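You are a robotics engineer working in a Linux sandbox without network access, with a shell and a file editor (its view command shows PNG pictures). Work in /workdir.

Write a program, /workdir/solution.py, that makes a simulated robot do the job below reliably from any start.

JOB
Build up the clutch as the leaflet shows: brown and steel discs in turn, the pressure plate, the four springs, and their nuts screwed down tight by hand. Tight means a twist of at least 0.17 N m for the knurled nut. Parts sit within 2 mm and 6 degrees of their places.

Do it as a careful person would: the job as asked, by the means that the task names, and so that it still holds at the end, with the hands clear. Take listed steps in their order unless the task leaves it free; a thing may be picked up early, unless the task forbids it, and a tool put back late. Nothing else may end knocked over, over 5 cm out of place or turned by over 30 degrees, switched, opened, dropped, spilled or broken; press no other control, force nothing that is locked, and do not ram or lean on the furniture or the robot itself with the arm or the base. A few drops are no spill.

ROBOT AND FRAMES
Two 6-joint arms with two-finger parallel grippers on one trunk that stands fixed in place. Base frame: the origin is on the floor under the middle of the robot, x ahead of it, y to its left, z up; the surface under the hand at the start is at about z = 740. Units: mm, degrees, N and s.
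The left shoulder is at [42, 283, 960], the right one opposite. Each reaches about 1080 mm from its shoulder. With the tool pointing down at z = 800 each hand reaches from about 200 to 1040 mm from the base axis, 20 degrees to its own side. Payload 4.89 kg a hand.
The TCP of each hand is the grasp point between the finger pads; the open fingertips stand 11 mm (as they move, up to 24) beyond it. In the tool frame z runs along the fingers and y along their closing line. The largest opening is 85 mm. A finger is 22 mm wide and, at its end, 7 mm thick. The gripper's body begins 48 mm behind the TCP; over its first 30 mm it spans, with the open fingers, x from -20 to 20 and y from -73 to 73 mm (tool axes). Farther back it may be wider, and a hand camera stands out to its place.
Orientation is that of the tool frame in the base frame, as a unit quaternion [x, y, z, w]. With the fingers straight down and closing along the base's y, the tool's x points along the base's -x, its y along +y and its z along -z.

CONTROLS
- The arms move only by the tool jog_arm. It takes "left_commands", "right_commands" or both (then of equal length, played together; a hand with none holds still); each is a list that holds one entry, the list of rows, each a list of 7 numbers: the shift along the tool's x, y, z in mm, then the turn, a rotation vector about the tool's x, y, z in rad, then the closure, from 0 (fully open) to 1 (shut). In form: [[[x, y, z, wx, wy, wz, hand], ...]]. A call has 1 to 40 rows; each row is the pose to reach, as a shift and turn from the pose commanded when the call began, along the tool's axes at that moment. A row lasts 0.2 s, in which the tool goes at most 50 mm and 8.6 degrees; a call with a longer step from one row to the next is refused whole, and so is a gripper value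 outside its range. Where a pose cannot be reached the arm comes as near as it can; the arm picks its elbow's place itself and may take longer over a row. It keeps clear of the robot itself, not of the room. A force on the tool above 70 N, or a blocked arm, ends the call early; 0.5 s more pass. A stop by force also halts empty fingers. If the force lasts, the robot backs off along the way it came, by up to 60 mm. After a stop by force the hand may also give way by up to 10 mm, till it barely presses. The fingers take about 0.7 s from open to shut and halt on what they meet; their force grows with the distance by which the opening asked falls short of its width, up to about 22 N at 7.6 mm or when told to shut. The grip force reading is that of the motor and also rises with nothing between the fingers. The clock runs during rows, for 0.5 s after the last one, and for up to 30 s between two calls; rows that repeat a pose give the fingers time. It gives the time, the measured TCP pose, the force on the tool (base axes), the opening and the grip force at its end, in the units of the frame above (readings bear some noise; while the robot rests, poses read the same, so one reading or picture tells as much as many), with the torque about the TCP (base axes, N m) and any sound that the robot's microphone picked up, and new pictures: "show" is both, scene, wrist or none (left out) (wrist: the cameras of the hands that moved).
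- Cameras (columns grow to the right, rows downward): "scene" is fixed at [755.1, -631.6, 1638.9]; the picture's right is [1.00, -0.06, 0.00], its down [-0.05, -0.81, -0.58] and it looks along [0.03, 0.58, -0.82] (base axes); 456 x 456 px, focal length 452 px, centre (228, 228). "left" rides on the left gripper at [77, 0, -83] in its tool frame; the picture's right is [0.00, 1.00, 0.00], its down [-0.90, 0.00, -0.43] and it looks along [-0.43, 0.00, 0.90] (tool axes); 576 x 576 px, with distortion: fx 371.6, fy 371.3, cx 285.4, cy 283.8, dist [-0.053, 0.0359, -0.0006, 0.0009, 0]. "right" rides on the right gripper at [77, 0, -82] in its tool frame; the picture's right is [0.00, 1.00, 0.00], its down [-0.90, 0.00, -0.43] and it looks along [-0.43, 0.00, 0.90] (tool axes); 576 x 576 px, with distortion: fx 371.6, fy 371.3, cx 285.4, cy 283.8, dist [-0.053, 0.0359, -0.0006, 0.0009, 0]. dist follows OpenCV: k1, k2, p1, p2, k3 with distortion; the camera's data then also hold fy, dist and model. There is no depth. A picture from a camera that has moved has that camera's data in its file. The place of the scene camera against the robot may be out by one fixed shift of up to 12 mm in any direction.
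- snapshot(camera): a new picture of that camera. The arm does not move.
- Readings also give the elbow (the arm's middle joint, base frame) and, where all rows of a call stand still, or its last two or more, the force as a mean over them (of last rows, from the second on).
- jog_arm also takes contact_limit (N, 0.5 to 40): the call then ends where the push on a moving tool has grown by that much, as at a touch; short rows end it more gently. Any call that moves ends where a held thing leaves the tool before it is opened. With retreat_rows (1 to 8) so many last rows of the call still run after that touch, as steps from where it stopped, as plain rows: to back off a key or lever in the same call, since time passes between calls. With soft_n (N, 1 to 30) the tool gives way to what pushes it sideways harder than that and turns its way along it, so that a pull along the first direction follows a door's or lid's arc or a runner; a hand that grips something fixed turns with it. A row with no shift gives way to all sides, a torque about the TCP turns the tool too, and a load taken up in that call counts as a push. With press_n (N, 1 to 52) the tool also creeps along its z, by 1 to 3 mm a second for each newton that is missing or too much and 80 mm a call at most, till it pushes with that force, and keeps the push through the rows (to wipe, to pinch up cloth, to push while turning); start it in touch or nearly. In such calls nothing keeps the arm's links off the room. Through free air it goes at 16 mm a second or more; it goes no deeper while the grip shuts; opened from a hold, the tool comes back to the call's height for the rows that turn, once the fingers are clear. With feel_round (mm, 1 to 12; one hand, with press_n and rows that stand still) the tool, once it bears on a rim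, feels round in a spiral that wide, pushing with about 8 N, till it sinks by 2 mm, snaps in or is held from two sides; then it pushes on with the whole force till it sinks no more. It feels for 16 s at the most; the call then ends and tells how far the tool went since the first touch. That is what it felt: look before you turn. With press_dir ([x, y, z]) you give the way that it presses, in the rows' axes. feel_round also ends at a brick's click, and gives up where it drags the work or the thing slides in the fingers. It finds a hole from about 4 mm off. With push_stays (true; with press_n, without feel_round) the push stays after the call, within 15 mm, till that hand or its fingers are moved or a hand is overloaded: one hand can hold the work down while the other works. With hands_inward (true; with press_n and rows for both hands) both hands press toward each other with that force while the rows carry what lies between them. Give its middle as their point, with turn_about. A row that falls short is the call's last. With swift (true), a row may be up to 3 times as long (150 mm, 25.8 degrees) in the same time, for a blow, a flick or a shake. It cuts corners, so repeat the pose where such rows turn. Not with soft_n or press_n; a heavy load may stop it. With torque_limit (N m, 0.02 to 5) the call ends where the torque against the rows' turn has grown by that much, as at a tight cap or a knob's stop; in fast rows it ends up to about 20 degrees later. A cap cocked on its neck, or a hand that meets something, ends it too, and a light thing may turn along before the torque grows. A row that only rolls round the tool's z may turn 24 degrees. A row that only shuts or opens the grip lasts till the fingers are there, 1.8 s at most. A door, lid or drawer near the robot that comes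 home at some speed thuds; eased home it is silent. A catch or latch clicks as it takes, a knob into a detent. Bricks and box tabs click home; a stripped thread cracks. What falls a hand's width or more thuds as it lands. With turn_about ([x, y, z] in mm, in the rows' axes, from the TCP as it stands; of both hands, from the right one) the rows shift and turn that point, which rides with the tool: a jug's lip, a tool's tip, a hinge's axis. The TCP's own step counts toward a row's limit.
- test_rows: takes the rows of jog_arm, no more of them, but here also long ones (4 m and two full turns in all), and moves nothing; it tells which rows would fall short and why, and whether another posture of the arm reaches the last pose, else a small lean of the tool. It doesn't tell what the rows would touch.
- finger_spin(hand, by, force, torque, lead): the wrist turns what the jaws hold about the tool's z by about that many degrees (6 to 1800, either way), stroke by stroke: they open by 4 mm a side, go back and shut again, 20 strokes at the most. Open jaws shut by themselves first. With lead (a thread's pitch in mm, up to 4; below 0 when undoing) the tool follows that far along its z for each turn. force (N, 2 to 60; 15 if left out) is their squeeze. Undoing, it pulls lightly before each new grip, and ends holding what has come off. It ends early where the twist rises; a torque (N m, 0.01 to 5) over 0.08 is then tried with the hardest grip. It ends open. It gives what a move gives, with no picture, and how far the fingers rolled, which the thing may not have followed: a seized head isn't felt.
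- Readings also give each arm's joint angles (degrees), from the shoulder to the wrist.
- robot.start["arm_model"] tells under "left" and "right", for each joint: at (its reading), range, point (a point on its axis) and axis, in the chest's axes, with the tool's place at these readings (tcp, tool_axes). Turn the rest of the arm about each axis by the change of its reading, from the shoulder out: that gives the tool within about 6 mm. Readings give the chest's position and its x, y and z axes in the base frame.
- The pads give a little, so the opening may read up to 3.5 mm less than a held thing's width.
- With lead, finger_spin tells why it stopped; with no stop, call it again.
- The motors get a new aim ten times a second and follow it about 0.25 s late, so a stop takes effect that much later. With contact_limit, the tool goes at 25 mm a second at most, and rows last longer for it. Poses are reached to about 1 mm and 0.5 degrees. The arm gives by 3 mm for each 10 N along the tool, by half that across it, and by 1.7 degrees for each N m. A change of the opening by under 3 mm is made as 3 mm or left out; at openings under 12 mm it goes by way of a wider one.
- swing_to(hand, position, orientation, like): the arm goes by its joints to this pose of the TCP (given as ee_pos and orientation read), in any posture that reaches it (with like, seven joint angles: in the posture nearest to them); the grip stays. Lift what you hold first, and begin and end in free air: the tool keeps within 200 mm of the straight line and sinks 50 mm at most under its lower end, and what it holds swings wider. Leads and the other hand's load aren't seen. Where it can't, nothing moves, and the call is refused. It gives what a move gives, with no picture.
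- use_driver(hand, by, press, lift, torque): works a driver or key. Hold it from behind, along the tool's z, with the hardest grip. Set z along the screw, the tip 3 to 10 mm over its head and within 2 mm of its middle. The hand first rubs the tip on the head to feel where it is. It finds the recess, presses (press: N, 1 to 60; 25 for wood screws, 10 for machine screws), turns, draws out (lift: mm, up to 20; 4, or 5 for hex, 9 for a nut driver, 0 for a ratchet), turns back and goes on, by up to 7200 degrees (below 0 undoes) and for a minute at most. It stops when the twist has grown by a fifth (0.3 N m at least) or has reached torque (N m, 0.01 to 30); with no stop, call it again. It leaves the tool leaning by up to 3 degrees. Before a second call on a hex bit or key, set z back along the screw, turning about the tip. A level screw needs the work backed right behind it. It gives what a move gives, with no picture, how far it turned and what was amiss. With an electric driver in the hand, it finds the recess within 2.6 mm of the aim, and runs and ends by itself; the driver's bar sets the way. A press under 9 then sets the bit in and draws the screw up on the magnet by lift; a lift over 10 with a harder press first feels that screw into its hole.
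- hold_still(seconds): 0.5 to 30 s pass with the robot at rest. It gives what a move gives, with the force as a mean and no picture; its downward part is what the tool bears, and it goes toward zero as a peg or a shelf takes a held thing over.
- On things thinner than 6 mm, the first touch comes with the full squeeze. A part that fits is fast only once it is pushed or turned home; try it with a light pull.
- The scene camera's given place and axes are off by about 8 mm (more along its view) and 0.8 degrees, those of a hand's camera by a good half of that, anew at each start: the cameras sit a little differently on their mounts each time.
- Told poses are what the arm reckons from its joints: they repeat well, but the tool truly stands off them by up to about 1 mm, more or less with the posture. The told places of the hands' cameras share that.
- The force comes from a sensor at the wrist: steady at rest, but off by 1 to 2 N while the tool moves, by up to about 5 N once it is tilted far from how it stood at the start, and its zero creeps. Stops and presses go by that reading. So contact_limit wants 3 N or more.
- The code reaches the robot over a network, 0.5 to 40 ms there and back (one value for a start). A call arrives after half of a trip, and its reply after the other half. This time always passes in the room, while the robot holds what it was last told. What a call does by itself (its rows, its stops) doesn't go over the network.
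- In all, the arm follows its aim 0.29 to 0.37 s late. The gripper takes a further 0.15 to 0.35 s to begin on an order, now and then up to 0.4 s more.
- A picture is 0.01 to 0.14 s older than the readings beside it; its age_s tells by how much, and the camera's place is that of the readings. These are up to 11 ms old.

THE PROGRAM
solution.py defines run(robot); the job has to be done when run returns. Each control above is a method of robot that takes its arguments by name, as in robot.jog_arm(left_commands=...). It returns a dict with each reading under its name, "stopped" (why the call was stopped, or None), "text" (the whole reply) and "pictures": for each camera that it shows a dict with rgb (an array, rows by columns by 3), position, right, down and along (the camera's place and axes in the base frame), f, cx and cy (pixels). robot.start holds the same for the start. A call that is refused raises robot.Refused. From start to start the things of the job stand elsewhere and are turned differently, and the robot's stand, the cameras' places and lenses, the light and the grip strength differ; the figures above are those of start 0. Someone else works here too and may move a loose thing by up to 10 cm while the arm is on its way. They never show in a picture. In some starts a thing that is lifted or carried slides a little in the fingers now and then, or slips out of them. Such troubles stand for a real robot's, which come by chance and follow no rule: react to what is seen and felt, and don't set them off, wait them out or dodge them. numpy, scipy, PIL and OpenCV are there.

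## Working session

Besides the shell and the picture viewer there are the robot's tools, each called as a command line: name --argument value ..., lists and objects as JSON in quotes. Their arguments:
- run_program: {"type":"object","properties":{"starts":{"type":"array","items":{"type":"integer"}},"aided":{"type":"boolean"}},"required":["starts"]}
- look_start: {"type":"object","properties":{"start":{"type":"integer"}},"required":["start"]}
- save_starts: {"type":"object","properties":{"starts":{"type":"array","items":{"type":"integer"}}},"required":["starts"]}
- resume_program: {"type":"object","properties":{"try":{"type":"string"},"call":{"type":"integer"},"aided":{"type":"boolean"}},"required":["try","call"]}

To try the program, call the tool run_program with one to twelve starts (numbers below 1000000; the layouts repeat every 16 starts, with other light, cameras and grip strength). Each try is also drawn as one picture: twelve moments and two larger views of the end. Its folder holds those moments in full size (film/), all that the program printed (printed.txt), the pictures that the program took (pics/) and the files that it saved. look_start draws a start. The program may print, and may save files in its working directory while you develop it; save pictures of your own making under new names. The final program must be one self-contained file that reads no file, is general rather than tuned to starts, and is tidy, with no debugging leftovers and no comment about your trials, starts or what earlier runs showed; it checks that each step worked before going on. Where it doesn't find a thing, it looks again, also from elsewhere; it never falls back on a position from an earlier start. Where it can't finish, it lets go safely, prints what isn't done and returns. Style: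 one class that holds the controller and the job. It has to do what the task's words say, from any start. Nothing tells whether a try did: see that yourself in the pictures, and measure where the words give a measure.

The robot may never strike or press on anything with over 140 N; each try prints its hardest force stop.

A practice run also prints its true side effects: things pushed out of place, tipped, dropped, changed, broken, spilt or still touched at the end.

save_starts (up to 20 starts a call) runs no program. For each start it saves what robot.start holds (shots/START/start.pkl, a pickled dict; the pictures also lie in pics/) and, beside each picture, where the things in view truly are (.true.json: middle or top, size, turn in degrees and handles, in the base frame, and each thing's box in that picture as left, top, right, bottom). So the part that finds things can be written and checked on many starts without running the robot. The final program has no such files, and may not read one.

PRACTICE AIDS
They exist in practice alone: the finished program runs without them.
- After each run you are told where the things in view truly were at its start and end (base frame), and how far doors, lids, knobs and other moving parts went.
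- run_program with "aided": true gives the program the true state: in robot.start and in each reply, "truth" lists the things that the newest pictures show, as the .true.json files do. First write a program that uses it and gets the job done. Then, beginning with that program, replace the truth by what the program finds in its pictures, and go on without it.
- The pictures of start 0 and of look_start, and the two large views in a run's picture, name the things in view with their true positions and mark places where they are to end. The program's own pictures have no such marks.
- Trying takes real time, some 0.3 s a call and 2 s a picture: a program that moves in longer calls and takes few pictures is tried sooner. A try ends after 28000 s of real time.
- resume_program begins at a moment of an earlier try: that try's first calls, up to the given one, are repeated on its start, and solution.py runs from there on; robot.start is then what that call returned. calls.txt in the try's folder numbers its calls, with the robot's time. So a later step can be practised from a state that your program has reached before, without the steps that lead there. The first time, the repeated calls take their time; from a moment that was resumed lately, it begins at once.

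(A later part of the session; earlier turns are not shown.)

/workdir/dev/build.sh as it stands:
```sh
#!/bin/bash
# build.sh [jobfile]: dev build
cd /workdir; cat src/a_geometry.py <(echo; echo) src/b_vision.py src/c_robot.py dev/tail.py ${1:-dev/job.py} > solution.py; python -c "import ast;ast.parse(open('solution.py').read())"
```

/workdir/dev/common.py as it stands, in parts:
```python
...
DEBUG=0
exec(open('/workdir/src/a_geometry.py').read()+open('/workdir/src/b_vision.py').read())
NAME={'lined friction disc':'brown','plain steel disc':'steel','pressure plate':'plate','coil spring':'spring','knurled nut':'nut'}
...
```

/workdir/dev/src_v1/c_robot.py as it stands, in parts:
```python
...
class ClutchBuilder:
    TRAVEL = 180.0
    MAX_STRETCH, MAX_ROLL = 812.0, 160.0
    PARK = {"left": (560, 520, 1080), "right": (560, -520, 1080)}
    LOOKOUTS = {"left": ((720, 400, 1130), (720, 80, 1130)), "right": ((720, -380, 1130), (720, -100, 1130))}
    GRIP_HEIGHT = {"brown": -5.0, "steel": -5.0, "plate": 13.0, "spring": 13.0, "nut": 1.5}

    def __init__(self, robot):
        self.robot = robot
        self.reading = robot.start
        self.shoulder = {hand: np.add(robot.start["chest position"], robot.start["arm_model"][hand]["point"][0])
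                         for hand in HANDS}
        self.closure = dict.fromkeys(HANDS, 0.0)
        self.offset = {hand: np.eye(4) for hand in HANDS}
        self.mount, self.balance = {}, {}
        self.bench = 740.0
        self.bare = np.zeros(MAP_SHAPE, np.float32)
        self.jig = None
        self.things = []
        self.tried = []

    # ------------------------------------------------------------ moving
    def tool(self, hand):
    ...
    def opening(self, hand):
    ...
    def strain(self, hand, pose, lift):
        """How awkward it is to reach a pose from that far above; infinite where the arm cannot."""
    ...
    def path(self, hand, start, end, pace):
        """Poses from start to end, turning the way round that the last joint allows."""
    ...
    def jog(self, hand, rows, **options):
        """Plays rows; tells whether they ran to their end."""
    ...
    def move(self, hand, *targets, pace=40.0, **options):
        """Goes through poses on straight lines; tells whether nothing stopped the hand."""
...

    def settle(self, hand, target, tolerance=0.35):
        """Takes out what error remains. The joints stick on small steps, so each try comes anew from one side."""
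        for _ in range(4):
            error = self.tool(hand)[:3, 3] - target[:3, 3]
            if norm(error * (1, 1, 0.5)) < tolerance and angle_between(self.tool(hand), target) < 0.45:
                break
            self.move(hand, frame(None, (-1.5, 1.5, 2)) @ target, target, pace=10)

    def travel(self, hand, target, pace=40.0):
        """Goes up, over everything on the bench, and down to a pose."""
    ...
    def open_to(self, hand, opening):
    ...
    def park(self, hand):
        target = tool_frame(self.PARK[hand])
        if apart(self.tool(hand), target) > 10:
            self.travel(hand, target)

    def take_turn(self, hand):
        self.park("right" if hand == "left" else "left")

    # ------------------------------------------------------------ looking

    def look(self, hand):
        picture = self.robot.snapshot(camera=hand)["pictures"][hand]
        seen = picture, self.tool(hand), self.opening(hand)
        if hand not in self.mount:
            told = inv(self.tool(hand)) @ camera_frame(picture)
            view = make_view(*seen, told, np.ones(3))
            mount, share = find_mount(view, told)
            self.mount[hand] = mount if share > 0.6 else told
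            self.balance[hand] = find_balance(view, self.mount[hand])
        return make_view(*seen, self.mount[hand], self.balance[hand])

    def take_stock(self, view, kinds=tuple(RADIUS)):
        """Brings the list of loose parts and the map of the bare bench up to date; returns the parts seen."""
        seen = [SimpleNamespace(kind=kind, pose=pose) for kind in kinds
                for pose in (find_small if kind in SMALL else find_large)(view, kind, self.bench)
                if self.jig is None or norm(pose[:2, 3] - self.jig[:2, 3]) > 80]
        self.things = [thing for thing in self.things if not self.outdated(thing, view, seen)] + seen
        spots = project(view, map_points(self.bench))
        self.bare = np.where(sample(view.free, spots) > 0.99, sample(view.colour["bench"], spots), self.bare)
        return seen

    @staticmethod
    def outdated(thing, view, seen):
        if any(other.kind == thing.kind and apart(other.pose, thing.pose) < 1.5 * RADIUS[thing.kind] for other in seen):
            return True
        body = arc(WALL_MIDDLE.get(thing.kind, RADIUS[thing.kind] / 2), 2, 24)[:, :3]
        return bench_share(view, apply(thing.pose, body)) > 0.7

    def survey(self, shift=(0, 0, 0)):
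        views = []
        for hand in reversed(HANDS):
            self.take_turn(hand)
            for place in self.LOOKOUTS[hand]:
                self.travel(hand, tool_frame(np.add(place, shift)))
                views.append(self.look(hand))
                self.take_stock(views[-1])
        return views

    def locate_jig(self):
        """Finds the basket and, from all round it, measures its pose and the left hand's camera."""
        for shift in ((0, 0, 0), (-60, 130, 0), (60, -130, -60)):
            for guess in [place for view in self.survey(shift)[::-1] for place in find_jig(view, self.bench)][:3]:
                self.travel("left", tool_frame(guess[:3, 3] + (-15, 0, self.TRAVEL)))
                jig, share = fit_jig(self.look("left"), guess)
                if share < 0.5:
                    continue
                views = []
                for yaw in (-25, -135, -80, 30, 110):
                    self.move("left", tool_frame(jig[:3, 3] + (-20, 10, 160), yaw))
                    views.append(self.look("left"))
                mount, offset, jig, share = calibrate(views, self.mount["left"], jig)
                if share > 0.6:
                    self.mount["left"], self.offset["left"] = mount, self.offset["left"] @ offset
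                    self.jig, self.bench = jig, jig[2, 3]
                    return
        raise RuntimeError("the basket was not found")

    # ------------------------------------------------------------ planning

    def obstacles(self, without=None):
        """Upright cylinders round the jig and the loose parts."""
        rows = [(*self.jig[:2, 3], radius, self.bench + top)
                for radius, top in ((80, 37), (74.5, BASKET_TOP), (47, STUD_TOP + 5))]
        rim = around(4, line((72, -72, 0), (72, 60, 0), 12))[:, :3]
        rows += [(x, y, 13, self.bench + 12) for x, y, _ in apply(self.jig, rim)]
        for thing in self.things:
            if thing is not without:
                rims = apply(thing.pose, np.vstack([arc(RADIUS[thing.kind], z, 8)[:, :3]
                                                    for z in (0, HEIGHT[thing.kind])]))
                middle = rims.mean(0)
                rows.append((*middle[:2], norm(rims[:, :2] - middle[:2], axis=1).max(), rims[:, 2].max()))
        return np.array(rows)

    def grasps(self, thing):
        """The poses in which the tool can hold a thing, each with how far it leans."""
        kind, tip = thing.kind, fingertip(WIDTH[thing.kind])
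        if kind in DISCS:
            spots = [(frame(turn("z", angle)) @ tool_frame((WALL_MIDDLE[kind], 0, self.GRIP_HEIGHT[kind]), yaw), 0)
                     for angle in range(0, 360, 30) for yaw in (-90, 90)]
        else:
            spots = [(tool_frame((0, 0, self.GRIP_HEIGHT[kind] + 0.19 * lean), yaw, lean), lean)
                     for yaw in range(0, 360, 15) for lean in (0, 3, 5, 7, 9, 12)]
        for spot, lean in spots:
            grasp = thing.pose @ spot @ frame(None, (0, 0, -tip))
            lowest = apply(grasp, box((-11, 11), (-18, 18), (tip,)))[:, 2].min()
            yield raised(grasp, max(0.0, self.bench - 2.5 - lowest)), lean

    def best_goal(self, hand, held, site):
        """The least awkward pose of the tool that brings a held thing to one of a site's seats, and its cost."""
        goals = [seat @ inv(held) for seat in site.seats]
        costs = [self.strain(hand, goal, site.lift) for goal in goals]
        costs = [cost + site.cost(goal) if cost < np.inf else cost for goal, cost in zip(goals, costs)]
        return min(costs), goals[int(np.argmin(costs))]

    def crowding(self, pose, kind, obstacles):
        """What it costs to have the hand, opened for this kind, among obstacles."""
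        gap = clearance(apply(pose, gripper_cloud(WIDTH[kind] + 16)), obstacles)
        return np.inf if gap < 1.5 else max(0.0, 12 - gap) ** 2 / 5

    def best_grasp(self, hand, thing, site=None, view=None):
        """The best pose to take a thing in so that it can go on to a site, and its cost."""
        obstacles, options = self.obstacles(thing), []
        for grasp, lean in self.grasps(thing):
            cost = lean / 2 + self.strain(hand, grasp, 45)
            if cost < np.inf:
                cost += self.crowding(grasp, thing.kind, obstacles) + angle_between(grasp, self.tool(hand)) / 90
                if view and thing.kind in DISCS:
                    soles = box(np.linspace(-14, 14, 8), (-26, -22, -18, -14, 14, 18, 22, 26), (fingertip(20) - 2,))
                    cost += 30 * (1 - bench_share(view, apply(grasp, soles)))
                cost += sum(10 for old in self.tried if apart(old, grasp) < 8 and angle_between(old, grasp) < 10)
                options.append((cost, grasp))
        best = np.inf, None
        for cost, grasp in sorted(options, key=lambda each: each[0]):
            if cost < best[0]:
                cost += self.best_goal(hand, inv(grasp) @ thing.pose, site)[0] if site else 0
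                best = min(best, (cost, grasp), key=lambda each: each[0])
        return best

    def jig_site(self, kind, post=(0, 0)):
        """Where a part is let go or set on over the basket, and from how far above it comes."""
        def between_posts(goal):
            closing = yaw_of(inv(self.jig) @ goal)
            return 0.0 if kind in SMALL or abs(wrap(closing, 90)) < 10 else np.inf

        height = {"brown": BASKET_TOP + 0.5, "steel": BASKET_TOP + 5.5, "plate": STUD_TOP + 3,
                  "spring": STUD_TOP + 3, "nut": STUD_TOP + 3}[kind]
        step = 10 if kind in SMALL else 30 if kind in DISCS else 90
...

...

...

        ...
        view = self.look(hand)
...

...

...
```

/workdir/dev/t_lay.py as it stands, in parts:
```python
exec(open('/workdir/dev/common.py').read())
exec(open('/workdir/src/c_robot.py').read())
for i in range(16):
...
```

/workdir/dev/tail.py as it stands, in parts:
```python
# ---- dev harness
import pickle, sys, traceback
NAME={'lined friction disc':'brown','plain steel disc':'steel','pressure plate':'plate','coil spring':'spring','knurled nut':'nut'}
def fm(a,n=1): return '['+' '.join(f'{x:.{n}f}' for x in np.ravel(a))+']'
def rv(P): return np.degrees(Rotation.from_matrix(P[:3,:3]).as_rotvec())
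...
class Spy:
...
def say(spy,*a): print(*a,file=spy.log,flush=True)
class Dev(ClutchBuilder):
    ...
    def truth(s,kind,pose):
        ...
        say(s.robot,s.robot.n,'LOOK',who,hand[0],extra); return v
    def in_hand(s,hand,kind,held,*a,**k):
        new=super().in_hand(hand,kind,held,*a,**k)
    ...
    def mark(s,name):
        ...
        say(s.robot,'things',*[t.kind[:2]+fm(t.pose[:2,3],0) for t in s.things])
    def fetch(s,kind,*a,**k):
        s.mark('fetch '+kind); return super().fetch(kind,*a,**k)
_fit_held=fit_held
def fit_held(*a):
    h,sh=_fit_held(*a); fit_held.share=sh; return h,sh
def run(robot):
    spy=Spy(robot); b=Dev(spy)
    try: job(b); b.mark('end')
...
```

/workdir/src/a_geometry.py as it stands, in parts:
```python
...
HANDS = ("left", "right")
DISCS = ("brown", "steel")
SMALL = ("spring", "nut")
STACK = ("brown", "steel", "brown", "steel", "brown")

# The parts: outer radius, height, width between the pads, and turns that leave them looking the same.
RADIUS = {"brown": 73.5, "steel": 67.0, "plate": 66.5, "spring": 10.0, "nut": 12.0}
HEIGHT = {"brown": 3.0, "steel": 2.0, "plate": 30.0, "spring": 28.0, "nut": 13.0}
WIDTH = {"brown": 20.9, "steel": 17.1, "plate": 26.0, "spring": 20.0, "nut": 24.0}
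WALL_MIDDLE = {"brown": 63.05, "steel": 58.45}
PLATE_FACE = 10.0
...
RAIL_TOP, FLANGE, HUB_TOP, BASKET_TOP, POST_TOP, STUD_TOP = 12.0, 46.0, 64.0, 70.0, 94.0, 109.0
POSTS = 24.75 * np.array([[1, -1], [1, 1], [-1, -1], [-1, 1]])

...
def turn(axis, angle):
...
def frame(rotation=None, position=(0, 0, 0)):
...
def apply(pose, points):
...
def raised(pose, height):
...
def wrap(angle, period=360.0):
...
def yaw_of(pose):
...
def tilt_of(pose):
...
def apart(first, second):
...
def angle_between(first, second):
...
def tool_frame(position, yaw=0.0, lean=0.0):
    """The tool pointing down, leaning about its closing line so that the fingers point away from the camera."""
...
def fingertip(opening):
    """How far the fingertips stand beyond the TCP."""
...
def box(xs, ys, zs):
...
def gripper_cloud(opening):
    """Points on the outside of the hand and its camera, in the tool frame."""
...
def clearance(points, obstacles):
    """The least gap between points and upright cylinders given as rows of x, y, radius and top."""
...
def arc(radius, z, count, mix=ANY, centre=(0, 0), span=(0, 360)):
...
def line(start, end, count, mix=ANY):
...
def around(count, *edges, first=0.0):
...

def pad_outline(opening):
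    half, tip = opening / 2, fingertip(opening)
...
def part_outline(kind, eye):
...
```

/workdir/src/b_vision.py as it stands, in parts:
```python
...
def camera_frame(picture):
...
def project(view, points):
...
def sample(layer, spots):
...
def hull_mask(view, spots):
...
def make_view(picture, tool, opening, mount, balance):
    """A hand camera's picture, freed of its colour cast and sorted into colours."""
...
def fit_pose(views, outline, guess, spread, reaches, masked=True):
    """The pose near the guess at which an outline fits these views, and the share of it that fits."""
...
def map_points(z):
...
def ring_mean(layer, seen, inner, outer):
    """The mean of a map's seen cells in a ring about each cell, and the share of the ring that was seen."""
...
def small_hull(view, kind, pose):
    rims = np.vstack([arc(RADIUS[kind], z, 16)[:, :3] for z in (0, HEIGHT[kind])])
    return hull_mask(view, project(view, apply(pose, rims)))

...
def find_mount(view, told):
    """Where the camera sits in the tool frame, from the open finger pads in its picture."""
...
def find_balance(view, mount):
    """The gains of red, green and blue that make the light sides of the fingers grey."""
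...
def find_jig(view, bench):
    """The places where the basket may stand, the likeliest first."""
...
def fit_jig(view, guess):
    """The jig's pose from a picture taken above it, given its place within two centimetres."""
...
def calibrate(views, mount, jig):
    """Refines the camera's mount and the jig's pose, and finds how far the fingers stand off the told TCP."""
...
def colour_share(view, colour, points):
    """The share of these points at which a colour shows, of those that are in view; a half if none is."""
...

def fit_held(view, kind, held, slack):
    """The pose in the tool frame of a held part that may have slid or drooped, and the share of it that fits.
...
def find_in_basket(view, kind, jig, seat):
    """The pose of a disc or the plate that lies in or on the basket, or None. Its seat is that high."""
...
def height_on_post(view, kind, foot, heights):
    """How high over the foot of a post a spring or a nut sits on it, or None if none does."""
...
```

```bash
cd /workdir; python - <<'EOF'
p='src/c_robot.py'; s=open(p).read()
head=s[:s.index("    # ------------------------------------------------------------ looking")]
head=head.replace('''    GRIP_HEIGHT = {"brown": -5.0, "steel": -5.0, "plate": 13.0, "spring": 13.0, "nut": 1.5}
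''','''    SURVEYS = (((0, 0, 0), 0), ((-60, 130, 0), 40), ((60, -130, -60), -30), ((-120, 0, 40), 0))

    # Heights: of the fingertips over a part's underside, and of the underside over the bench when the part
    # hovers over its place, how low it is then taken, and how low it has to get to be let go.
    GRIP_HEIGHT = {"brown": -5.0, "steel": -5.0, "plate": 13.0, "spring": 13.0, "nut": 1.5}
    HOVER = {"brown": BASKET_TOP + 0.5, "steel": BASKET_TOP + 5.5, "plate": 112.0, "spring": 112.0, "nut": 112.0}
    LOWERING = {"plate": (57.0, 67.0), "spring": (78.0, 88.0), "nut": (102.0, 107.0)}
    TORQUE = 0.27
''').replace('''        self.things = []
        self.tried = []
''','''        self.things, self.vacated, self.tried, self.mounted = [], [], [], []
        self.load = None
        self.trouble = None
''').replace('''    def take_turn(self, hand):
        self.park("right" if hand == "left" else "left")
''','''    def take_turn(self, hand):
        self.park("right" if hand == "left" else "left")
''')
body='''    # ------------------------------------------------------------ looking

    def look(self, hand):
        picture = self.robot.snapshot(camera=hand)["pictures"][hand]
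        seen = picture, self.tool(hand), self.opening(hand)
        if hand not in self.mount:
            told = inv(self.tool(hand)) @ camera_frame(picture)
            view = make_view(*seen, told, np.ones(3))
            mount, share = find_mount(view, told)
            self.mount[hand] = mount if share > 0.6 else told
            self.balance[hand] = find_balance(view, self.mount[hand])
        return make_view(*seen, self.mount[hand], self.balance[hand])

    def look_from(self, hand, pose):
        self.take_turn(hand)
        if self.closure[hand]:
            self.open_to(hand, 85)
        self.travel(hand, pose)
        return self.look(hand)

    def inspect(self, yaw=-25):
        """A view of the whole basket."""
        return self.look_from("left", tool_frame(self.jig[:3, 3] + (-20, 10, 160), yaw))

    def off_jig(self, pose):
        return norm(pose[:2, 3] - self.jig[:2, 3])

    def on_jig(self, pose):
        return self.off_jig(pose) < 80 and pose[2, 3] > self.bench + 35

    def take_stock(self, view):
        """Brings the list of loose parts and the map of the bare bench up to date; returns the parts seen."""
        seen = [SimpleNamespace(kind=kind, pose=pose) for kind in RADIUS
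                for pose in (find_small if kind in SMALL else find_large)(view, kind, self.bench)
                if min(norm(pose[:2, 3] - shoulder[:2]) for shoulder in self.shoulder.values()) < 1080]
        if self.jig is not None:
            seen = [thing for thing in seen if self.off_jig(thing.pose) > 80
                    and not (thing.kind in SMALL and behind_posts(view, self.jig, thing.pose))]
        self.things = [thing for thing in self.things if not outdated(thing, view, seen)] + seen
        spots = project(view, map_points(self.bench))
        self.bare = np.where(sample(view.free, spots) > 0.99, sample(view.colour["bench"], spots), self.bare)
        return seen

    def survey(self, shift, yaw):
        views = []
        for hand in reversed(HANDS):
            for place in self.LOOKOUTS[hand]:
                views.append(self.look_from(hand, tool_frame(np.add(place, shift), yaw)))
                self.take_stock(views[-1])
        return views

    def stock(self, kind):
        """The loose parts of a kind; where none is known, the bench is searched."""
        for survey in (None, *self.SURVEYS):
            if survey:
                self.survey(*survey)
            things = [thing for thing in self.things if thing.kind == kind]
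            if things:
                return things
        raise RuntimeError(f"no {NAMES[kind]} was found")

    def find_again(self, hand, thing):
        """Looks at a thing from above; returns the view and the nearest thing of its kind in it, if any."""
        self.forget(thing)
        for height, yaw in ((200, 0), (330, 40)):
            view = self.look_from(hand, tool_frame((thing.pose[0, 3] - 20, thing.pose[1, 3], self.bench + height), yaw))
            alike = [other for other in self.take_stock(view)
                     if other.kind == thing.kind and apart(other.pose, thing.pose) < 130]
            if alike:
                break
        return view, min(alike, key=lambda other: apart(other.pose, thing.pose), default=None)

    def forget(self, *things):
        self.things = [thing for thing in self.things if all(thing is not other for other in things)]

    def locate_jig(self):
        """Finds the basket and, from all round it, measures its pose and the left hand's camera."""
        for survey in self.SURVEYS:
            for guess in [place for view in self.survey(*survey)[::-1] for place in find_jig(view, self.bench)][:3]:
                view = self.look_from("left", tool_frame(guess[:3, 3] + (-15, 0, self.TRAVEL)))
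                jig, share = fit_jig(view, guess)
                if share < 0.5:
                    continue
                views = []
                for yaw in (-25, -135, -80, 30, 110):
                    self.move("left", tool_frame(jig[:3, 3] + (-20, 10, 160), yaw))
                    views.append(self.look("left"))
                mount, offset, jig, share = calibrate(views, self.mount["left"], jig)
                if share > 0.6:
                    self.mount["left"], self.offset["left"] = mount, self.offset["left"] @ offset
                    self.jig, self.bench = jig, jig[2, 3]
                    return
        raise RuntimeError("the basket was not found")

    # ------------------------------------------------------------ planning

    def obstacles(self, target=None):
        """Upright cylinders round the jig and the loose parts other than the target."""
        close_work = target is not None and self.on_jig(target.pose) and target.kind not in SMALL
        rows = [(0, 0, 80, 37), (0, 0, 68, HUB_TOP)]
        rows += [(x, y, 3.1, BASKET_TOP) for x, y in arc(71, 0, 72)[:, :2]]
        rows += [(x, y, 13, RAIL_TOP) for x, y in around(4, line((72, -72, 0), (72, 60, 0), 12))[:, :2]]
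        rows += [(*post, *size) for post in POSTS
                 for size in (((6.3, POST_TOP), (3.2, STUD_TOP)) if close_work else ((12, STUD_TOP + 3),))]
        if "plate" in self.mounted:
            rows.append((0, 0, 13, self.seat_height() + HEIGHT["plate"]))
        rows = [(*apply(self.jig, (x, y, 0))[:2], radius, self.bench + top) for x, y, radius, top in rows]
        for thing in self.things:
            if thing is not target:
                rims = apply(thing.pose, rim_points(thing.kind))
                middle = rims.mean(0)
                rows.append((*middle[:2], norm(rims[:, :2] - middle[:2], axis=1).max(), rims[:, 2].max()))
        return np.array(rows)

    def seat_height(self):
        """How high the discs in the basket reach."""
        return FLANGE + 0.3 + sum(HEIGHT[kind] for kind in self.mounted if kind in DISCS)

    def grasps(self, thing):
        """The poses in which the tool can hold a thing, each with a cost."""
        kind, tip = thing.kind, fingertip(WIDTH[thing.kind])
        floor = apply(thing.pose, rim_points(kind))[:, 2].min() + 0.5
        if kind in DISCS:
            floor = self.bench + (HUB_TOP + 1.5 if self.on_jig(thing.pose) else -2.5)
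            spots = [(thing.pose @ frame(turn("z", angle)) @ tool_frame((WALL_MIDDLE[kind], 0, self.GRIP_HEIGHT[kind]), yaw), 0)
                     for angle in range(0, 360, 30) for yaw in (-90, 90)]
        elif kind in SMALL and tilt_of(thing.pose) > 45:
            middle, along = apply(thing.pose, (0, 0, HEIGHT[kind] / 2)), np.arctan2(*thing.pose[1::-1, 2])
            spots = [(tool_frame(middle, np.degrees(along) + yaw, lean) @ frame(None, (0, 0, 5)), cost)
                     for yaw in (0, 180) for lean, cost in ((45, 0), (0, 100))]
        else:
            spots = [(thing.pose @ tool_frame((0, 0, self.GRIP_HEIGHT[kind] + 0.19 * lean), yaw, lean), lean / 2)
                     for yaw in range(0, 360, 15) for lean in (0, 3, 5, 7, 9, 12)]
        for spot, cost in spots:
            rise = max(0.0, floor - apply(spot, box((-11, 11), (-18, 18), (0,)))[:, 2].min())
            if rise < 5:
                yield raised(spot, rise) @ frame(None, (0, 0, -tip)), cost + rise

    def best_goal(self, hand, held, site):
        """The least awkward pose of the tool that brings a held thing to one of a site's seats, and its cost."""
        best = np.inf, None
        for goal in (seat @ inv(held) for seat in site.seats):
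            cost = self.strain(hand, goal, site.lift) if goal[2, 2] < -0.88 else np.inf
            if cost < best[0]:
                best = min(best, (cost + site.cost(goal), goal), key=lambda each: each[0])
        return best

    @staticmethod
    def crowding(pose, kind, obstacles):
        """What it costs to have the hand, opened for this kind, among obstacles."""
        gap = clearance(apply(pose, gripper_cloud(WIDTH[kind] + 16)), obstacles)
        return np.inf if gap < 1.5 else max(0.0, 12 - gap) ** 2 / 5

    def best_grasp(self, hand, thing, site=None, view=None):
        """The best pose to take a thing in so that it can go on to a site, and its cost."""
        obstacles, options = self.obstacles(thing), []
        soles = box(np.linspace(-14, 14, 8), (-26, -22, -18, -15, 15, 18, 22, 26), (fingertip(20) - 2,))
        for grasp, cost in self.grasps(thing):
            cost += self.strain(hand, grasp, 45)
            if cost < np.inf:
                cost += self.crowding(grasp, thing.kind, obstacles) + angle_between(grasp, self.tool(hand)) / 90
                if view and thing.kind in (*DISCS, "nut"):
                    cost += 30 * (1 - colour_share(view, "bench", apply(grasp, soles)))
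                cost += sum(10 for old in self.tried if apart(old, grasp) < 8 and angle_between(old, grasp) < 10)
                options.append((cost, grasp))
        best = np.inf, None
        for cost, grasp in sorted(options, key=lambda each: each[0]):
            if cost < best[0]:
                cost += self.best_goal(hand, inv(grasp) @ thing.pose, site)[0] if site else 0
                best = min(best, (cost, grasp), key=lambda each: each[0])
        return best

    def jig_site(self, kind, post):
        """The poses in which a part may hover over its place."""
        def between_posts(goal):
            closing = yaw_of(inv(self.jig) @ goal)
            return 0.0 if kind in SMALL or abs(wrap(closing, 90)) < 10 else np.inf

        step = 10 if kind in SMALL else 30 if kind in DISCS else 90
        seats = [self.jig @ frame(turn("z", yaw), (*post, self.HOVER[kind])) for yaw in range(0, 360, step)]
        return SimpleNamespace(seats=seats, lift=45 if kind in DISCS else 3, cost=between_posts)

    def free_places(self, kind, obstacles):
        """Places that both hands may reach and where a part of this kind has room, the best first."""
        def gaps(places):
            return (norm(places[:, None, :2] - obstacles[:, :2], axis=2) - obstacles[:, 2]).min(1) - RADIUS[kind]

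        bare = ring_mean(self.bare, np.ones_like(self.bare), 0, RADIUS[kind] + 14)[0][::4, ::4].ravel()
        places = map_points(self.bench)[::4, ::4].reshape(-1, 3)
        far = np.max([norm(places[:, :2] - self.shoulder[hand][:2], axis=1) for hand in HANDS], axis=0)
        far -= WALL_MIDDLE.get(kind, 0) / 2
        merit = np.minimum(gaps(places), 45) + 200 * bare - np.maximum(0, far - 860) / 3 - far / 50
        merit[(gaps(places) < 4) | (bare < 0.85) | (far > 960) | (places[:, 0] < 590 + RADIUS[kind] / 2)] = -np.inf
        found = []
        while merit.max() > -np.inf and len(found) < 12:
            found.append(places[merit.argmax()])
            merit[norm(places - found[-1], axis=1) < 20] = -np.inf
        rails = [place for place in self.vacated if kind not in SMALL and gaps(place[None])[0] > 4]
        return found + sorted(rails, key=lambda place: place[0] + place[1])

    def bench_sites(self, thing, onward=None):
        """Sites to set a thing down at, upright, from which the left hand can take it onward."""
        kind, obstacles = thing.kind, self.obstacles(thing)
        tilts = (22, -22, 158, -158, 90) if kind in SMALL and tilt_of(thing.pose) > 45 else (0,)
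        middle = frame(None, (0, 0, HEIGHT[kind] / 2))
        for place in self.free_places(kind, obstacles):
            there = SimpleNamespace(kind=kind, pose=frame(None, place))
            if onward is None or self.best_grasp("left", there, onward)[0] < np.inf:
                seats = [there.pose @ middle @ frame(turn("z", yaw) @ turn("y", tilt)) @ inv(middle)
                         for yaw in range(0, 360, 15) for tilt in tilts]
                yield SimpleNamespace(seats=seats, lift=50, cost=lambda goal: self.crowding(goal, kind, obstacles))

    # ------------------------------------------------------------ handling

    def holds(self, hand, kind):
        return abs(self.opening(hand) - WIDTH[kind] + 1) < 4

    def load_pose(self):
        return self.tool(self.load.hand) @ self.load.held

    def pick(self, hand, thing, site):
        """Takes a thing up so that it can go on to a site; tells whether the hand holds it."""
        kind = thing.kind
        view, thing = (None, thing) if self.on_jig(thing.pose) else self.find_again(hand, thing)
        grasp = self.best_grasp(hand, thing, site, view)[1] if thing else None
        if grasp is None:
            return False
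        self.tried.append(grasp)
        held, above = inv(grasp) @ thing.pose, 25 if kind in DISCS else 35
        self.closure[hand] = 1 - (WIDTH[kind] + 16) / 85
        self.travel(hand, raised(grasp, above))
        pose = fit_closer(self.look(hand), thing, view)
        if pose is None:
            return False
        grasp = pose @ inv(held)
        self.settle(hand, raised(grasp, above), 0.6)
        self.move(hand, grasp, pace=4, contact_limit=5)
        if apart(self.tool(hand), grasp) < (6 if kind in DISCS else 2.5):
            self.open_to(hand, 0)
        if not self.holds(hand, kind):
            self.open_to(hand, WIDTH[kind] + 16)
            self.move(hand, raised(self.tool(hand), 45), pace=12)
            return False
        self.forget(thing)
        if kind in DISCS and tilt_of(pose) < 2 and abs(pose[2, 3] - self.bench - RAIL_TOP) < 4:
            self.vacated.append(pose[:3, 3])
        self.load = SimpleNamespace(hand=hand, kind=kind, held=inv(self.tool(hand)) @ pose)
        return self.move(hand, raised(self.tool(hand), 45), pace=12) and self.holds(hand, kind)

    def in_hand(self, slack=0.2):
        """Measures how the load sits in the fingers now; tells whether it is still there."""
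        load = self.load
        seen, share = fit_held(self.look(load.hand), load.kind, load.held, slack)
        if not self.holds(load.hand, load.kind) or share < 0.4:
            return False
        slid = apart(load.held, seen) > 1.5 or abs(yaw_of(inv(load.held) @ seen)) > 1.2
        if slid or slack >= 1 or load.kind not in DISCS:
            load.held = seen
        return True

    def haul(self, target):
        """Takes the load to a pose of the tool, low over the bench and high near the basket."""
        hand, held = self.load.hand, self.load.held
        heights = (150, 65) if self.load.kind in DISCS else (127, 50)
        poses = [self.tool(hand), *self.path(hand, self.tool(hand), target, 30)]
        poses = [raised(pose, self.bench - (pose @ held)[2, 3]
                        + np.interp(min(self.off_jig(pose), self.off_jig(pose @ held)), (165, 225), heights))
                 for pose in poses]
        return self.move(hand, *poses, target, pace=30) and self.holds(hand, self.load.kind)

    def lower(self, height, pace, limit):
        """Lowers the load till it touches or its underside is that high."""
        self.move(self.load.hand, raised(self.tool(self.load.hand), self.bench + height - self.load_pose()[2, 3]),
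                  pace=pace, contact_limit=limit)

    def let_go(self):
        hand, kind, self.load = self.load.hand, self.load.kind, None
        self.open_to(hand, WIDTH[kind] + 12)
        self.move(hand, raised(self.tool(hand), 50), pace=15)

    def put_down(self, site):
        """Sets the load down at a site on the bench; tells whether it got there."""
        hand = self.load.hand
        goal = self.best_goal(hand, self.load.held, site)[1]
        if goal is None or not self.haul(raised(goal, 22)) or apart(self.tool(hand), raised(goal, 22)) > 10:
            return False
        self.move(hand, raised(goal, -3), pace=1.5, contact_limit=3)
        self.things.append(SimpleNamespace(kind=self.load.kind, pose=frame(None, (goal @ self.load.held)[:3, 3])))
        self.let_go()
        return True

    def empty_hand(self):
        """Sets down whatever is left of the load."""
        hand, kind = self.load.hand, self.load.kind
        for site in self.bench_sites(SimpleNamespace(kind=kind, pose=self.load_pose())):
            if not self.holds(hand, kind) or self.put_down(site):
                break
        if self.load and self.holds(hand, kind):
            self.lower(-3, 3, 4)
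        if self.load:
            self.let_go()

    def recover(self):
        """After a mishap with the load, frees the hand and looks where the part has got to."""
        hand = self.load.hand
        self.trouble = self.load_pose()
        self.empty_hand()
        self.take_stock(self.look_from(hand, tool_frame((*self.tool(hand)[:2, 3] - (30, 0), self.bench + 330))))

    def relay(self, thing, onward):
        """Sets a thing upright where the left hand can take it; tells whether there was a way to try."""
        hands = [hand for hand in HANDS if self.best_grasp(hand, thing)[0] < np.inf]
        for site in self.bench_sites(thing, onward) if hands else ():
            cost, hand = min((self.best_grasp(hand, thing, site)[0], hand) for hand in hands)
            if cost < np.inf:
                if self.pick(hand, thing, site):
                    self.put_down(site)
                return True
        return False

    def carry(self, site):
        """Brings the left hand's load over its place, making up for any slide; tells whether it is there."""
        goal = self.best_goal("left", self.load.held, site)[1] if self.in_hand(1.0) else None
        if goal is None or not self.haul(raised(goal, 15)):
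            return False
        seat = goal @ self.load.held
        for _ in range(6):
            if not self.in_hand():
                return False
            goal = seat @ inv(self.load.held)
            if apart(self.load_pose(), seat) < 0.9 and angle_between(self.tool("left"), goal) < 1.0:
                return True
            self.move("left", raised(goal, 5), goal, pace=4, contact_limit=6)
            self.settle("left", goal)
        return False

    def fetch(self, kind, site):
        """Does the next thing towards getting a part over its place; tells whether the left hand has it there."""
        things = self.stock(kind)
        options = [(self.best_grasp("left", thing, site)[0], thing) for thing in things]
        options.sort(key=lambda each: (each[0] if self.trouble is None else apart(each[1].pose, self.trouble),
                                       -each[1].pose[1, 3]))
        for cost, thing in options:
            if cost < np.inf:
                return self.pick("left", thing, site) and self.carry(site)
            if self.relay(thing, site):
                return False
        self.forget(*things)
        return False

    # ------------------------------------------------------------ the job

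    def spin(self, angle):
        """Turns a nut on; tells whether it has come up tight."""
        self.reading = self.robot.finger_spin(hand="left", by=angle, lead=1.0, force=15, torque=self.TORQUE)
        self.closure["left"] = float(np.clip(1 - self.opening("left") / 85, 0, 1))
        return "torque asked" in (self.reading["stopped"] or "")

    def put_in(self):
        """Lets the load go in its place; lifts it off again if it doesn't go down."""
        kind, start = self.load.kind, self.tool("left")
        if kind in self.LOWERING:
            aim, enough = self.LOWERING[kind]
            self.lower(aim + 6, 3, 5)
            self.lower(aim, 1.5, 4)
            if kind == "nut":
                self.jog("left", [[0.0] * 6 + [1.0]] * 4, press_n=4)
            if self.load_pose()[2, 3] > self.bench + enough:
                self.move("left", raised(start, 10), pace=5)
                return
        if kind == "nut":
            self.spin(450)
        self.let_go()

    def wipe(self, pose):
        """Turns a disc that hangs on the hub or the walls with the shut fingertips till it drops."""
        local = inv(self.jig) @ pose
        sweep = np.linspace(12, -12, 13) * (1 if wrap(yaw_of(local), 30) > 0 else -1)
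        tips = tool_frame((58.5, 0, 90), 90) @ frame(None, (0, 0, -fingertip(0)))
        strokes = [[self.jig @ frame(turn("z", side + angle)) @ tips @ frame(turn("z", roll)) for angle in sweep]
                   for side in range(0, 360, 90) for roll in (0, 180)]
        stroke = min(strokes, key=lambda each: max(self.strain("left", end, 30) for end in each[::6])
                     - 2 * apply(inv(pose), each[6][:3, 3])[2] * -1)
        self.open_to("left", 0)
        self.travel("left", stroke[0])
        self.move("left", raised(stroke[0], HUB_TOP - 90), pace=1.5, contact_limit=3)
        depth = self.tool("left")[2, 3] - stroke[0][2, 3] - 1
        self.move("left", *(raised(each, depth) for each in stroke), contact_limit=20)
        self.move("left", raised(self.tool("left"), 55), pace=15)

    def flat_part_sits(self, kind, site):
        """Tells whether a disc or the plate lies in its place; one that lies amiss is eased in or noted."""
        for yaw in (-25, 20, -60, -25, 20):
            pose = find_in_basket(self.inspect(yaw), kind, self.jig, self.seat_height())
            if pose is None:
                if yaw > 0:
                    return False
            elif abs(pose[2, 3] - self.bench - self.seat_height()) < 3 and tilt_of(pose) < 2.5:
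                return True
            elif self.best_grasp("left", SimpleNamespace(kind=kind, pose=pose))[0] < np.inf:
                self.things.append(SimpleNamespace(kind=kind, pose=pose))
                self.trouble = pose
                return False
            elif kind in DISCS:
                self.wipe(pose)
        raise RuntimeError(f"a {NAMES[kind]} is stuck on the basket")

    def small_part_sits(self, kind, post):
        """Tells whether a spring or a nut is on its post; one that lies amiss on the plate is noted."""
        foot, face = self.jig @ frame(None, (*post, 0)), self.seat_height() + PLATE_FACE + 0.7
        for yaw in (-25, 20):
            view = self.inspect(yaw)
            height = height_on_post(view, kind, foot, (face, 82, POST_TOP) if kind == "spring" else (NUT_SEAT, 104))
            if height is not None and height < (face + 4 if kind == "spring" else STUD_TOP - 2):
                return True
            strays = [raised(foot, height)] if height is not None else [
                pose for pose in find_small(view, kind, self.bench + face)
                if self.off_jig(pose) < 72 and norm(apply(inv(self.jig), pose[:3, 3])[:2] - POSTS, axis=1).min() > 12]
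            if strays:
                self.things.append(SimpleNamespace(kind=kind, pose=strays[0]))
                self.trouble = strays[0]
                break
        return False

    def mount_part(self, kind, post=(0, 0)):
        """Puts a part of this kind in its place and sees that it sits there."""
        site = self.jig_site(kind, post)
        self.trouble, self.tried = None, []
        for _ in range(16):
            arrived = self.fetch(kind, site)
            if arrived:
                self.put_in()
            if self.load:
                self.recover()
            if arrived or self.trouble is not None:
                self.forget(*(thing for thing in self.things if self.on_jig(thing.pose)))
                if self.small_part_sits(kind, post) if kind in SMALL else self.flat_part_sits(kind, site):
                    self.mounted.append(kind)
                    return
        raise RuntimeError(f"a {NAMES[kind]} could not be put in its place")

    def tighten(self, post):
        """Screws a started nut down till it twice stops at the torque, at the foot of its thread."""
        foot = self.jig @ frame(None, (*post, 0))
        grips = [tool_frame(foot[:3, 3] + (0, 0, NUT_SEAT + 9.5), yaw, lean) @ frame(None, (0, 0, 7 - fingertip(24)))
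                 for lean in range(13) for yaw in (-15, -5, -25, 5, -35)]
        grip = next((pose for pose in grips if self.strain("left", pose, 3) < np.inf), grips[-5])
        self.open_to("left", WIDTH["nut"] + 12)
        self.travel("left", raised(grip, 25))
        stops = 0
        for _ in range(14):
            self.move("left", raised(grip, 3), grip, pace=4, contact_limit=8)
            self.settle("left", grip, 0.6)
            height = height_on_post(self.look("left"), "nut", foot, (NUT_SEAT, 104))
            if stops > 1 and height is not None and height < NUT_SEAT + 2.2:
                self.move("left", raised(grip, 45), pace=15)
                return
            stops = stops + 1 if self.spin(720) else 0
            if self.opening("left") < WIDTH["nut"] + 8:
                self.open_to("left", WIDTH["nut"] + 12)
        raise RuntimeError("a nut did not come down tight")

    def build(self):
        """Does the job step by step; where it cannot go on, it frees the hands and tells what is left."""
        steps = [("find the basket", self.locate_jig, ())]
        steps += [(f"lay {NAMES[kind]} (disc {i + 1})", self.mount_part, (kind,)) for i, kind in enumerate(STACK)]
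        steps += [("lay the pressure plate", self.mount_part, ("plate",))]
        steps += [(f"set spring {i + 1}", self.mount_part, ("spring", post)) for i, post in enumerate(POSTS)]
        for i, post in enumerate(POSTS):
            steps += [(f"start nut {i + 1}", self.mount_part, ("nut", post)), (f"tighten nut {i + 1}", self.tighten, (post,))]
        try:
            while steps:
                steps[0][1](*steps[0][2])
                steps.pop(0)
            print("The clutch is built up.")
        except (RuntimeError, self.robot.Refused) as error:
            print(f"Stopped: {error}. Not done: {', '.join(step[0] for step in steps)}.")
        if self.load:
            self.empty_hand()
        for hand in HANDS:
            self.park(hand)
'''
open(p,'w').write(head+body)

p='src/a_geometry.py'; s=open(p).read()
s=s.replace('''STACK = ("brown", "steel", "brown", "steel", "brown")
''','''STACK = ("brown", "steel", "brown", "steel", "brown")
NAMES = {"brown": "brown disc", "steel": "steel disc", "plate": "pressure plate", "spring": "spring", "nut": "nut"}
''').replace('''POSTS = 24.75''','''NUT_SEAT = 97.6
POSTS = 24.75''').replace('''def pad_outline(opening):''','''def rim_points(kind):
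    """Points round the underside and the top of a part."""
    return np.vstack([arc(RADIUS[kind], z, 16)[:, :3] for z in (0, HEIGHT[kind])])


def pad_outline(opening):''')
open(p,'w').write(s)
p='src/b_vision.py'; s=open(p).read()
s=s.replace('''    rims = np.vstack([arc(RADIUS[kind], z, 16)[:, :3] for z in (0, HEIGHT[kind])])
    return hull_mask(view, project(view, apply(pose, rims)))''','''    return hull_mask(view, project(view, apply(pose, rim_points(kind))))''')
s=s.replace('''def fit_held(view''','''def behind_posts(view, jig, pose):
    """Whether a place shows in the picture where the basket's posts do."""
    way = apply(inv(jig), np.linspace(pose[:3, 3], view.camera[:3, 3], 80))
    return bool(((norm(way[:, :2], axis=1) < 60) & (way[:, 2] < STUD_TOP + 10)).any())


def outdated(thing, view, seen):
    """Whether a view shows a known thing anew, or the bare bench in its place."""
    if any(other.kind == thing.kind and apart(other.pose, thing.pose) < 1.5 * RADIUS[thing.kind] for other in seen):
        return True
    body = arc(WALL_MIDDLE.get(thing.kind, RADIUS[thing.kind] / 2), 2, 24)[:, :3]
    return colour_share(view, "bench", apply(thing.pose, body)) > 0.7


def fit_closer(view, thing, far_view):
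    """The pose of a thing from close by, or None. A small one may stand higher than the far view took it to."""
    kind, guesses = thing.kind, [thing.pose]
    spread = (2, 2, 1, 0.01, 0.01, 0.03)
    if kind in SMALL:
        spread = (2, 2, 0.05, 0, 0, 0) if tilt_of(thing.pose) < 45 else (0.05, 2, 2, 0.1, 0, 0)
        if far_view:
            way = far_view.camera[:3, 3] - thing.pose[:3, 3]
            guesses.append(frame(None, way * (RAIL_TOP - 1) / way[2]) @ thing.pose)
    fits = [fit_pose([view], lambda eye: part_outline(kind, eye), guess, spread, (8, 5, 3, 2)) for guess in guesses]
    pose, share = max(fits, key=lambda each: each[1] + (0.15 if each is fits[0] else 0))
    return pose if share > 0.5 else None


def fit_held(view''')
open(p,'w').write(s)
EOF
grep -n "apply(inv(pose), each" -B2 -A2 src/c_robot.py
```

```text
513-                   for side in range(0, 360, 90) for roll in (0, 180)]
514-        stroke = min(strokes, key=lambda each: max(self.strain("left", end, 30) for end in each[::6])
515:                     - 2 * apply(inv(pose), each[6][:3, 3])[2] * -1)
516-        self.open_to("left", 0)
517-        self.travel("left", stroke[0])
```

```bash
cd /workdir; python - <<'EOF'
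p='src/c_robot.py'; s=open(p).read()
s=s.replace("""                     - 2 * apply(inv(pose), each[6][:3, 3])[2] * -1)""","""                     + 2 * apply(inv(pose), each[6][:3, 3])[2])""")
s=s.replace("def flat_part_sits(self, kind, site):","def flat_part_sits(self, kind):").replace("self.flat_part_sits(kind, site)","self.flat_part_sits(kind)")
old=s[s.index("        for _ in range(6):\n            if not self.in_hand():"):s.index("            self.move(\"left\", raised(goal, 5), goal")]
new='''        for tolerance in np.linspace(0.6, 1.6, 6):
            if not self.in_hand():
                return False
            goal, error = seat @ inv(self.load.held), self.load_pose()[:3, 3] - seat[:3, 3]
            if max(norm(error * (1, 1, 0.5)), angle_between(self.tool("left"), goal)) < tolerance:
                return True
'''
s=s.replace(old,new)
open(p,'w').write(s)
p='dev/tail.py'; s=open(p).read()
old=s[s.index("    def in_hand(s,hand"):s.index("    def settle(s")]
new='''    def in_hand(s,*a,**k):
        held=s.load.held; ok=super().in_hand(*a,**k); new=fit_held.pose; kind=s.load.kind
        d=inv(held)@new; say(s.robot,'   in_hand',kind,'' if ok else 'LOST',f'{fit_held.share:.2f}','change',fm(new[:3,3]-held[:3,3]),fm(rv(d)),s.truth(kind,s.tool(s.load.hand)@new))
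        return ok
    def note(name):
        def f(s,*a,**k):
            d=' '.join(x if isinstance(x,str) else x.kind+fm(x.pose[:3,3],0)+f't{tilt_of(x.pose):.0f}' if hasattr(x,'kind') else '' for x in a)
            if name in('mount_part','tighten'): s.mark(name+' '+d)
            else: say(s.robot,'>>',s.robot.n,name,d)
            t=time.process_time(); r=getattr(ClutchBuilder,name)(s,*a,**k)
            if r is False: say(s.robot,'<< FALSE',s.robot.n,name)
            return r
        return f
    for _n in 'mount_part tighten pick relay carry put_down recover wipe flat_part_sits small_part_sits survey empty_hand'.split(): locals()[_n]=note(_n)
'''
s=s.replace(old,new)
s=s[:s.index("    def fetch(s,kind")]+s[s.index("_fit_held=fit_held"):]
s=s.replace("fit_held.share=sh; return h,sh","fit_held.share=sh; fit_held.pose=h; return h,sh").replace("import pickle, sys, traceback","import pickle, sys, time, traceback")
s=s.replace("def run(robot):\n    spy=Spy(robot); b=Dev(spy)",'''_fib,_hop=find_in_basket,height_on_post
def find_in_basket(v,k,J,seat):
    p=_fib(v,k,J,seat); say(SPY[0],'   basket',k,f'{seat:.1f}',None if p is None else fm(p[:3,3]-J[:3,3])+f' t{tilt_of(p):.1f} y{wrap(yaw_of(p),30):.1f}'); return p
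def height_on_post(v,k,*a):
    h=_hop(v,k,*a); say(SPY[0],'   post',k,h and round(h,1)); return h
SPY=[]
def run(robot):
    spy=Spy(robot); b=Dev(spy); SPY.append(spy)''')
open(p,'w').write(s)
EOF
echo "def job(b): b.build()" > dev/job.py; dev/build.sh; python - <<'EOF'
import sys; sys.path.insert(0,'/workdir')
import solution
print('ok')
EOF
python -m pyflakes solution.py 2>/dev/null | head
```

```text
ok
```

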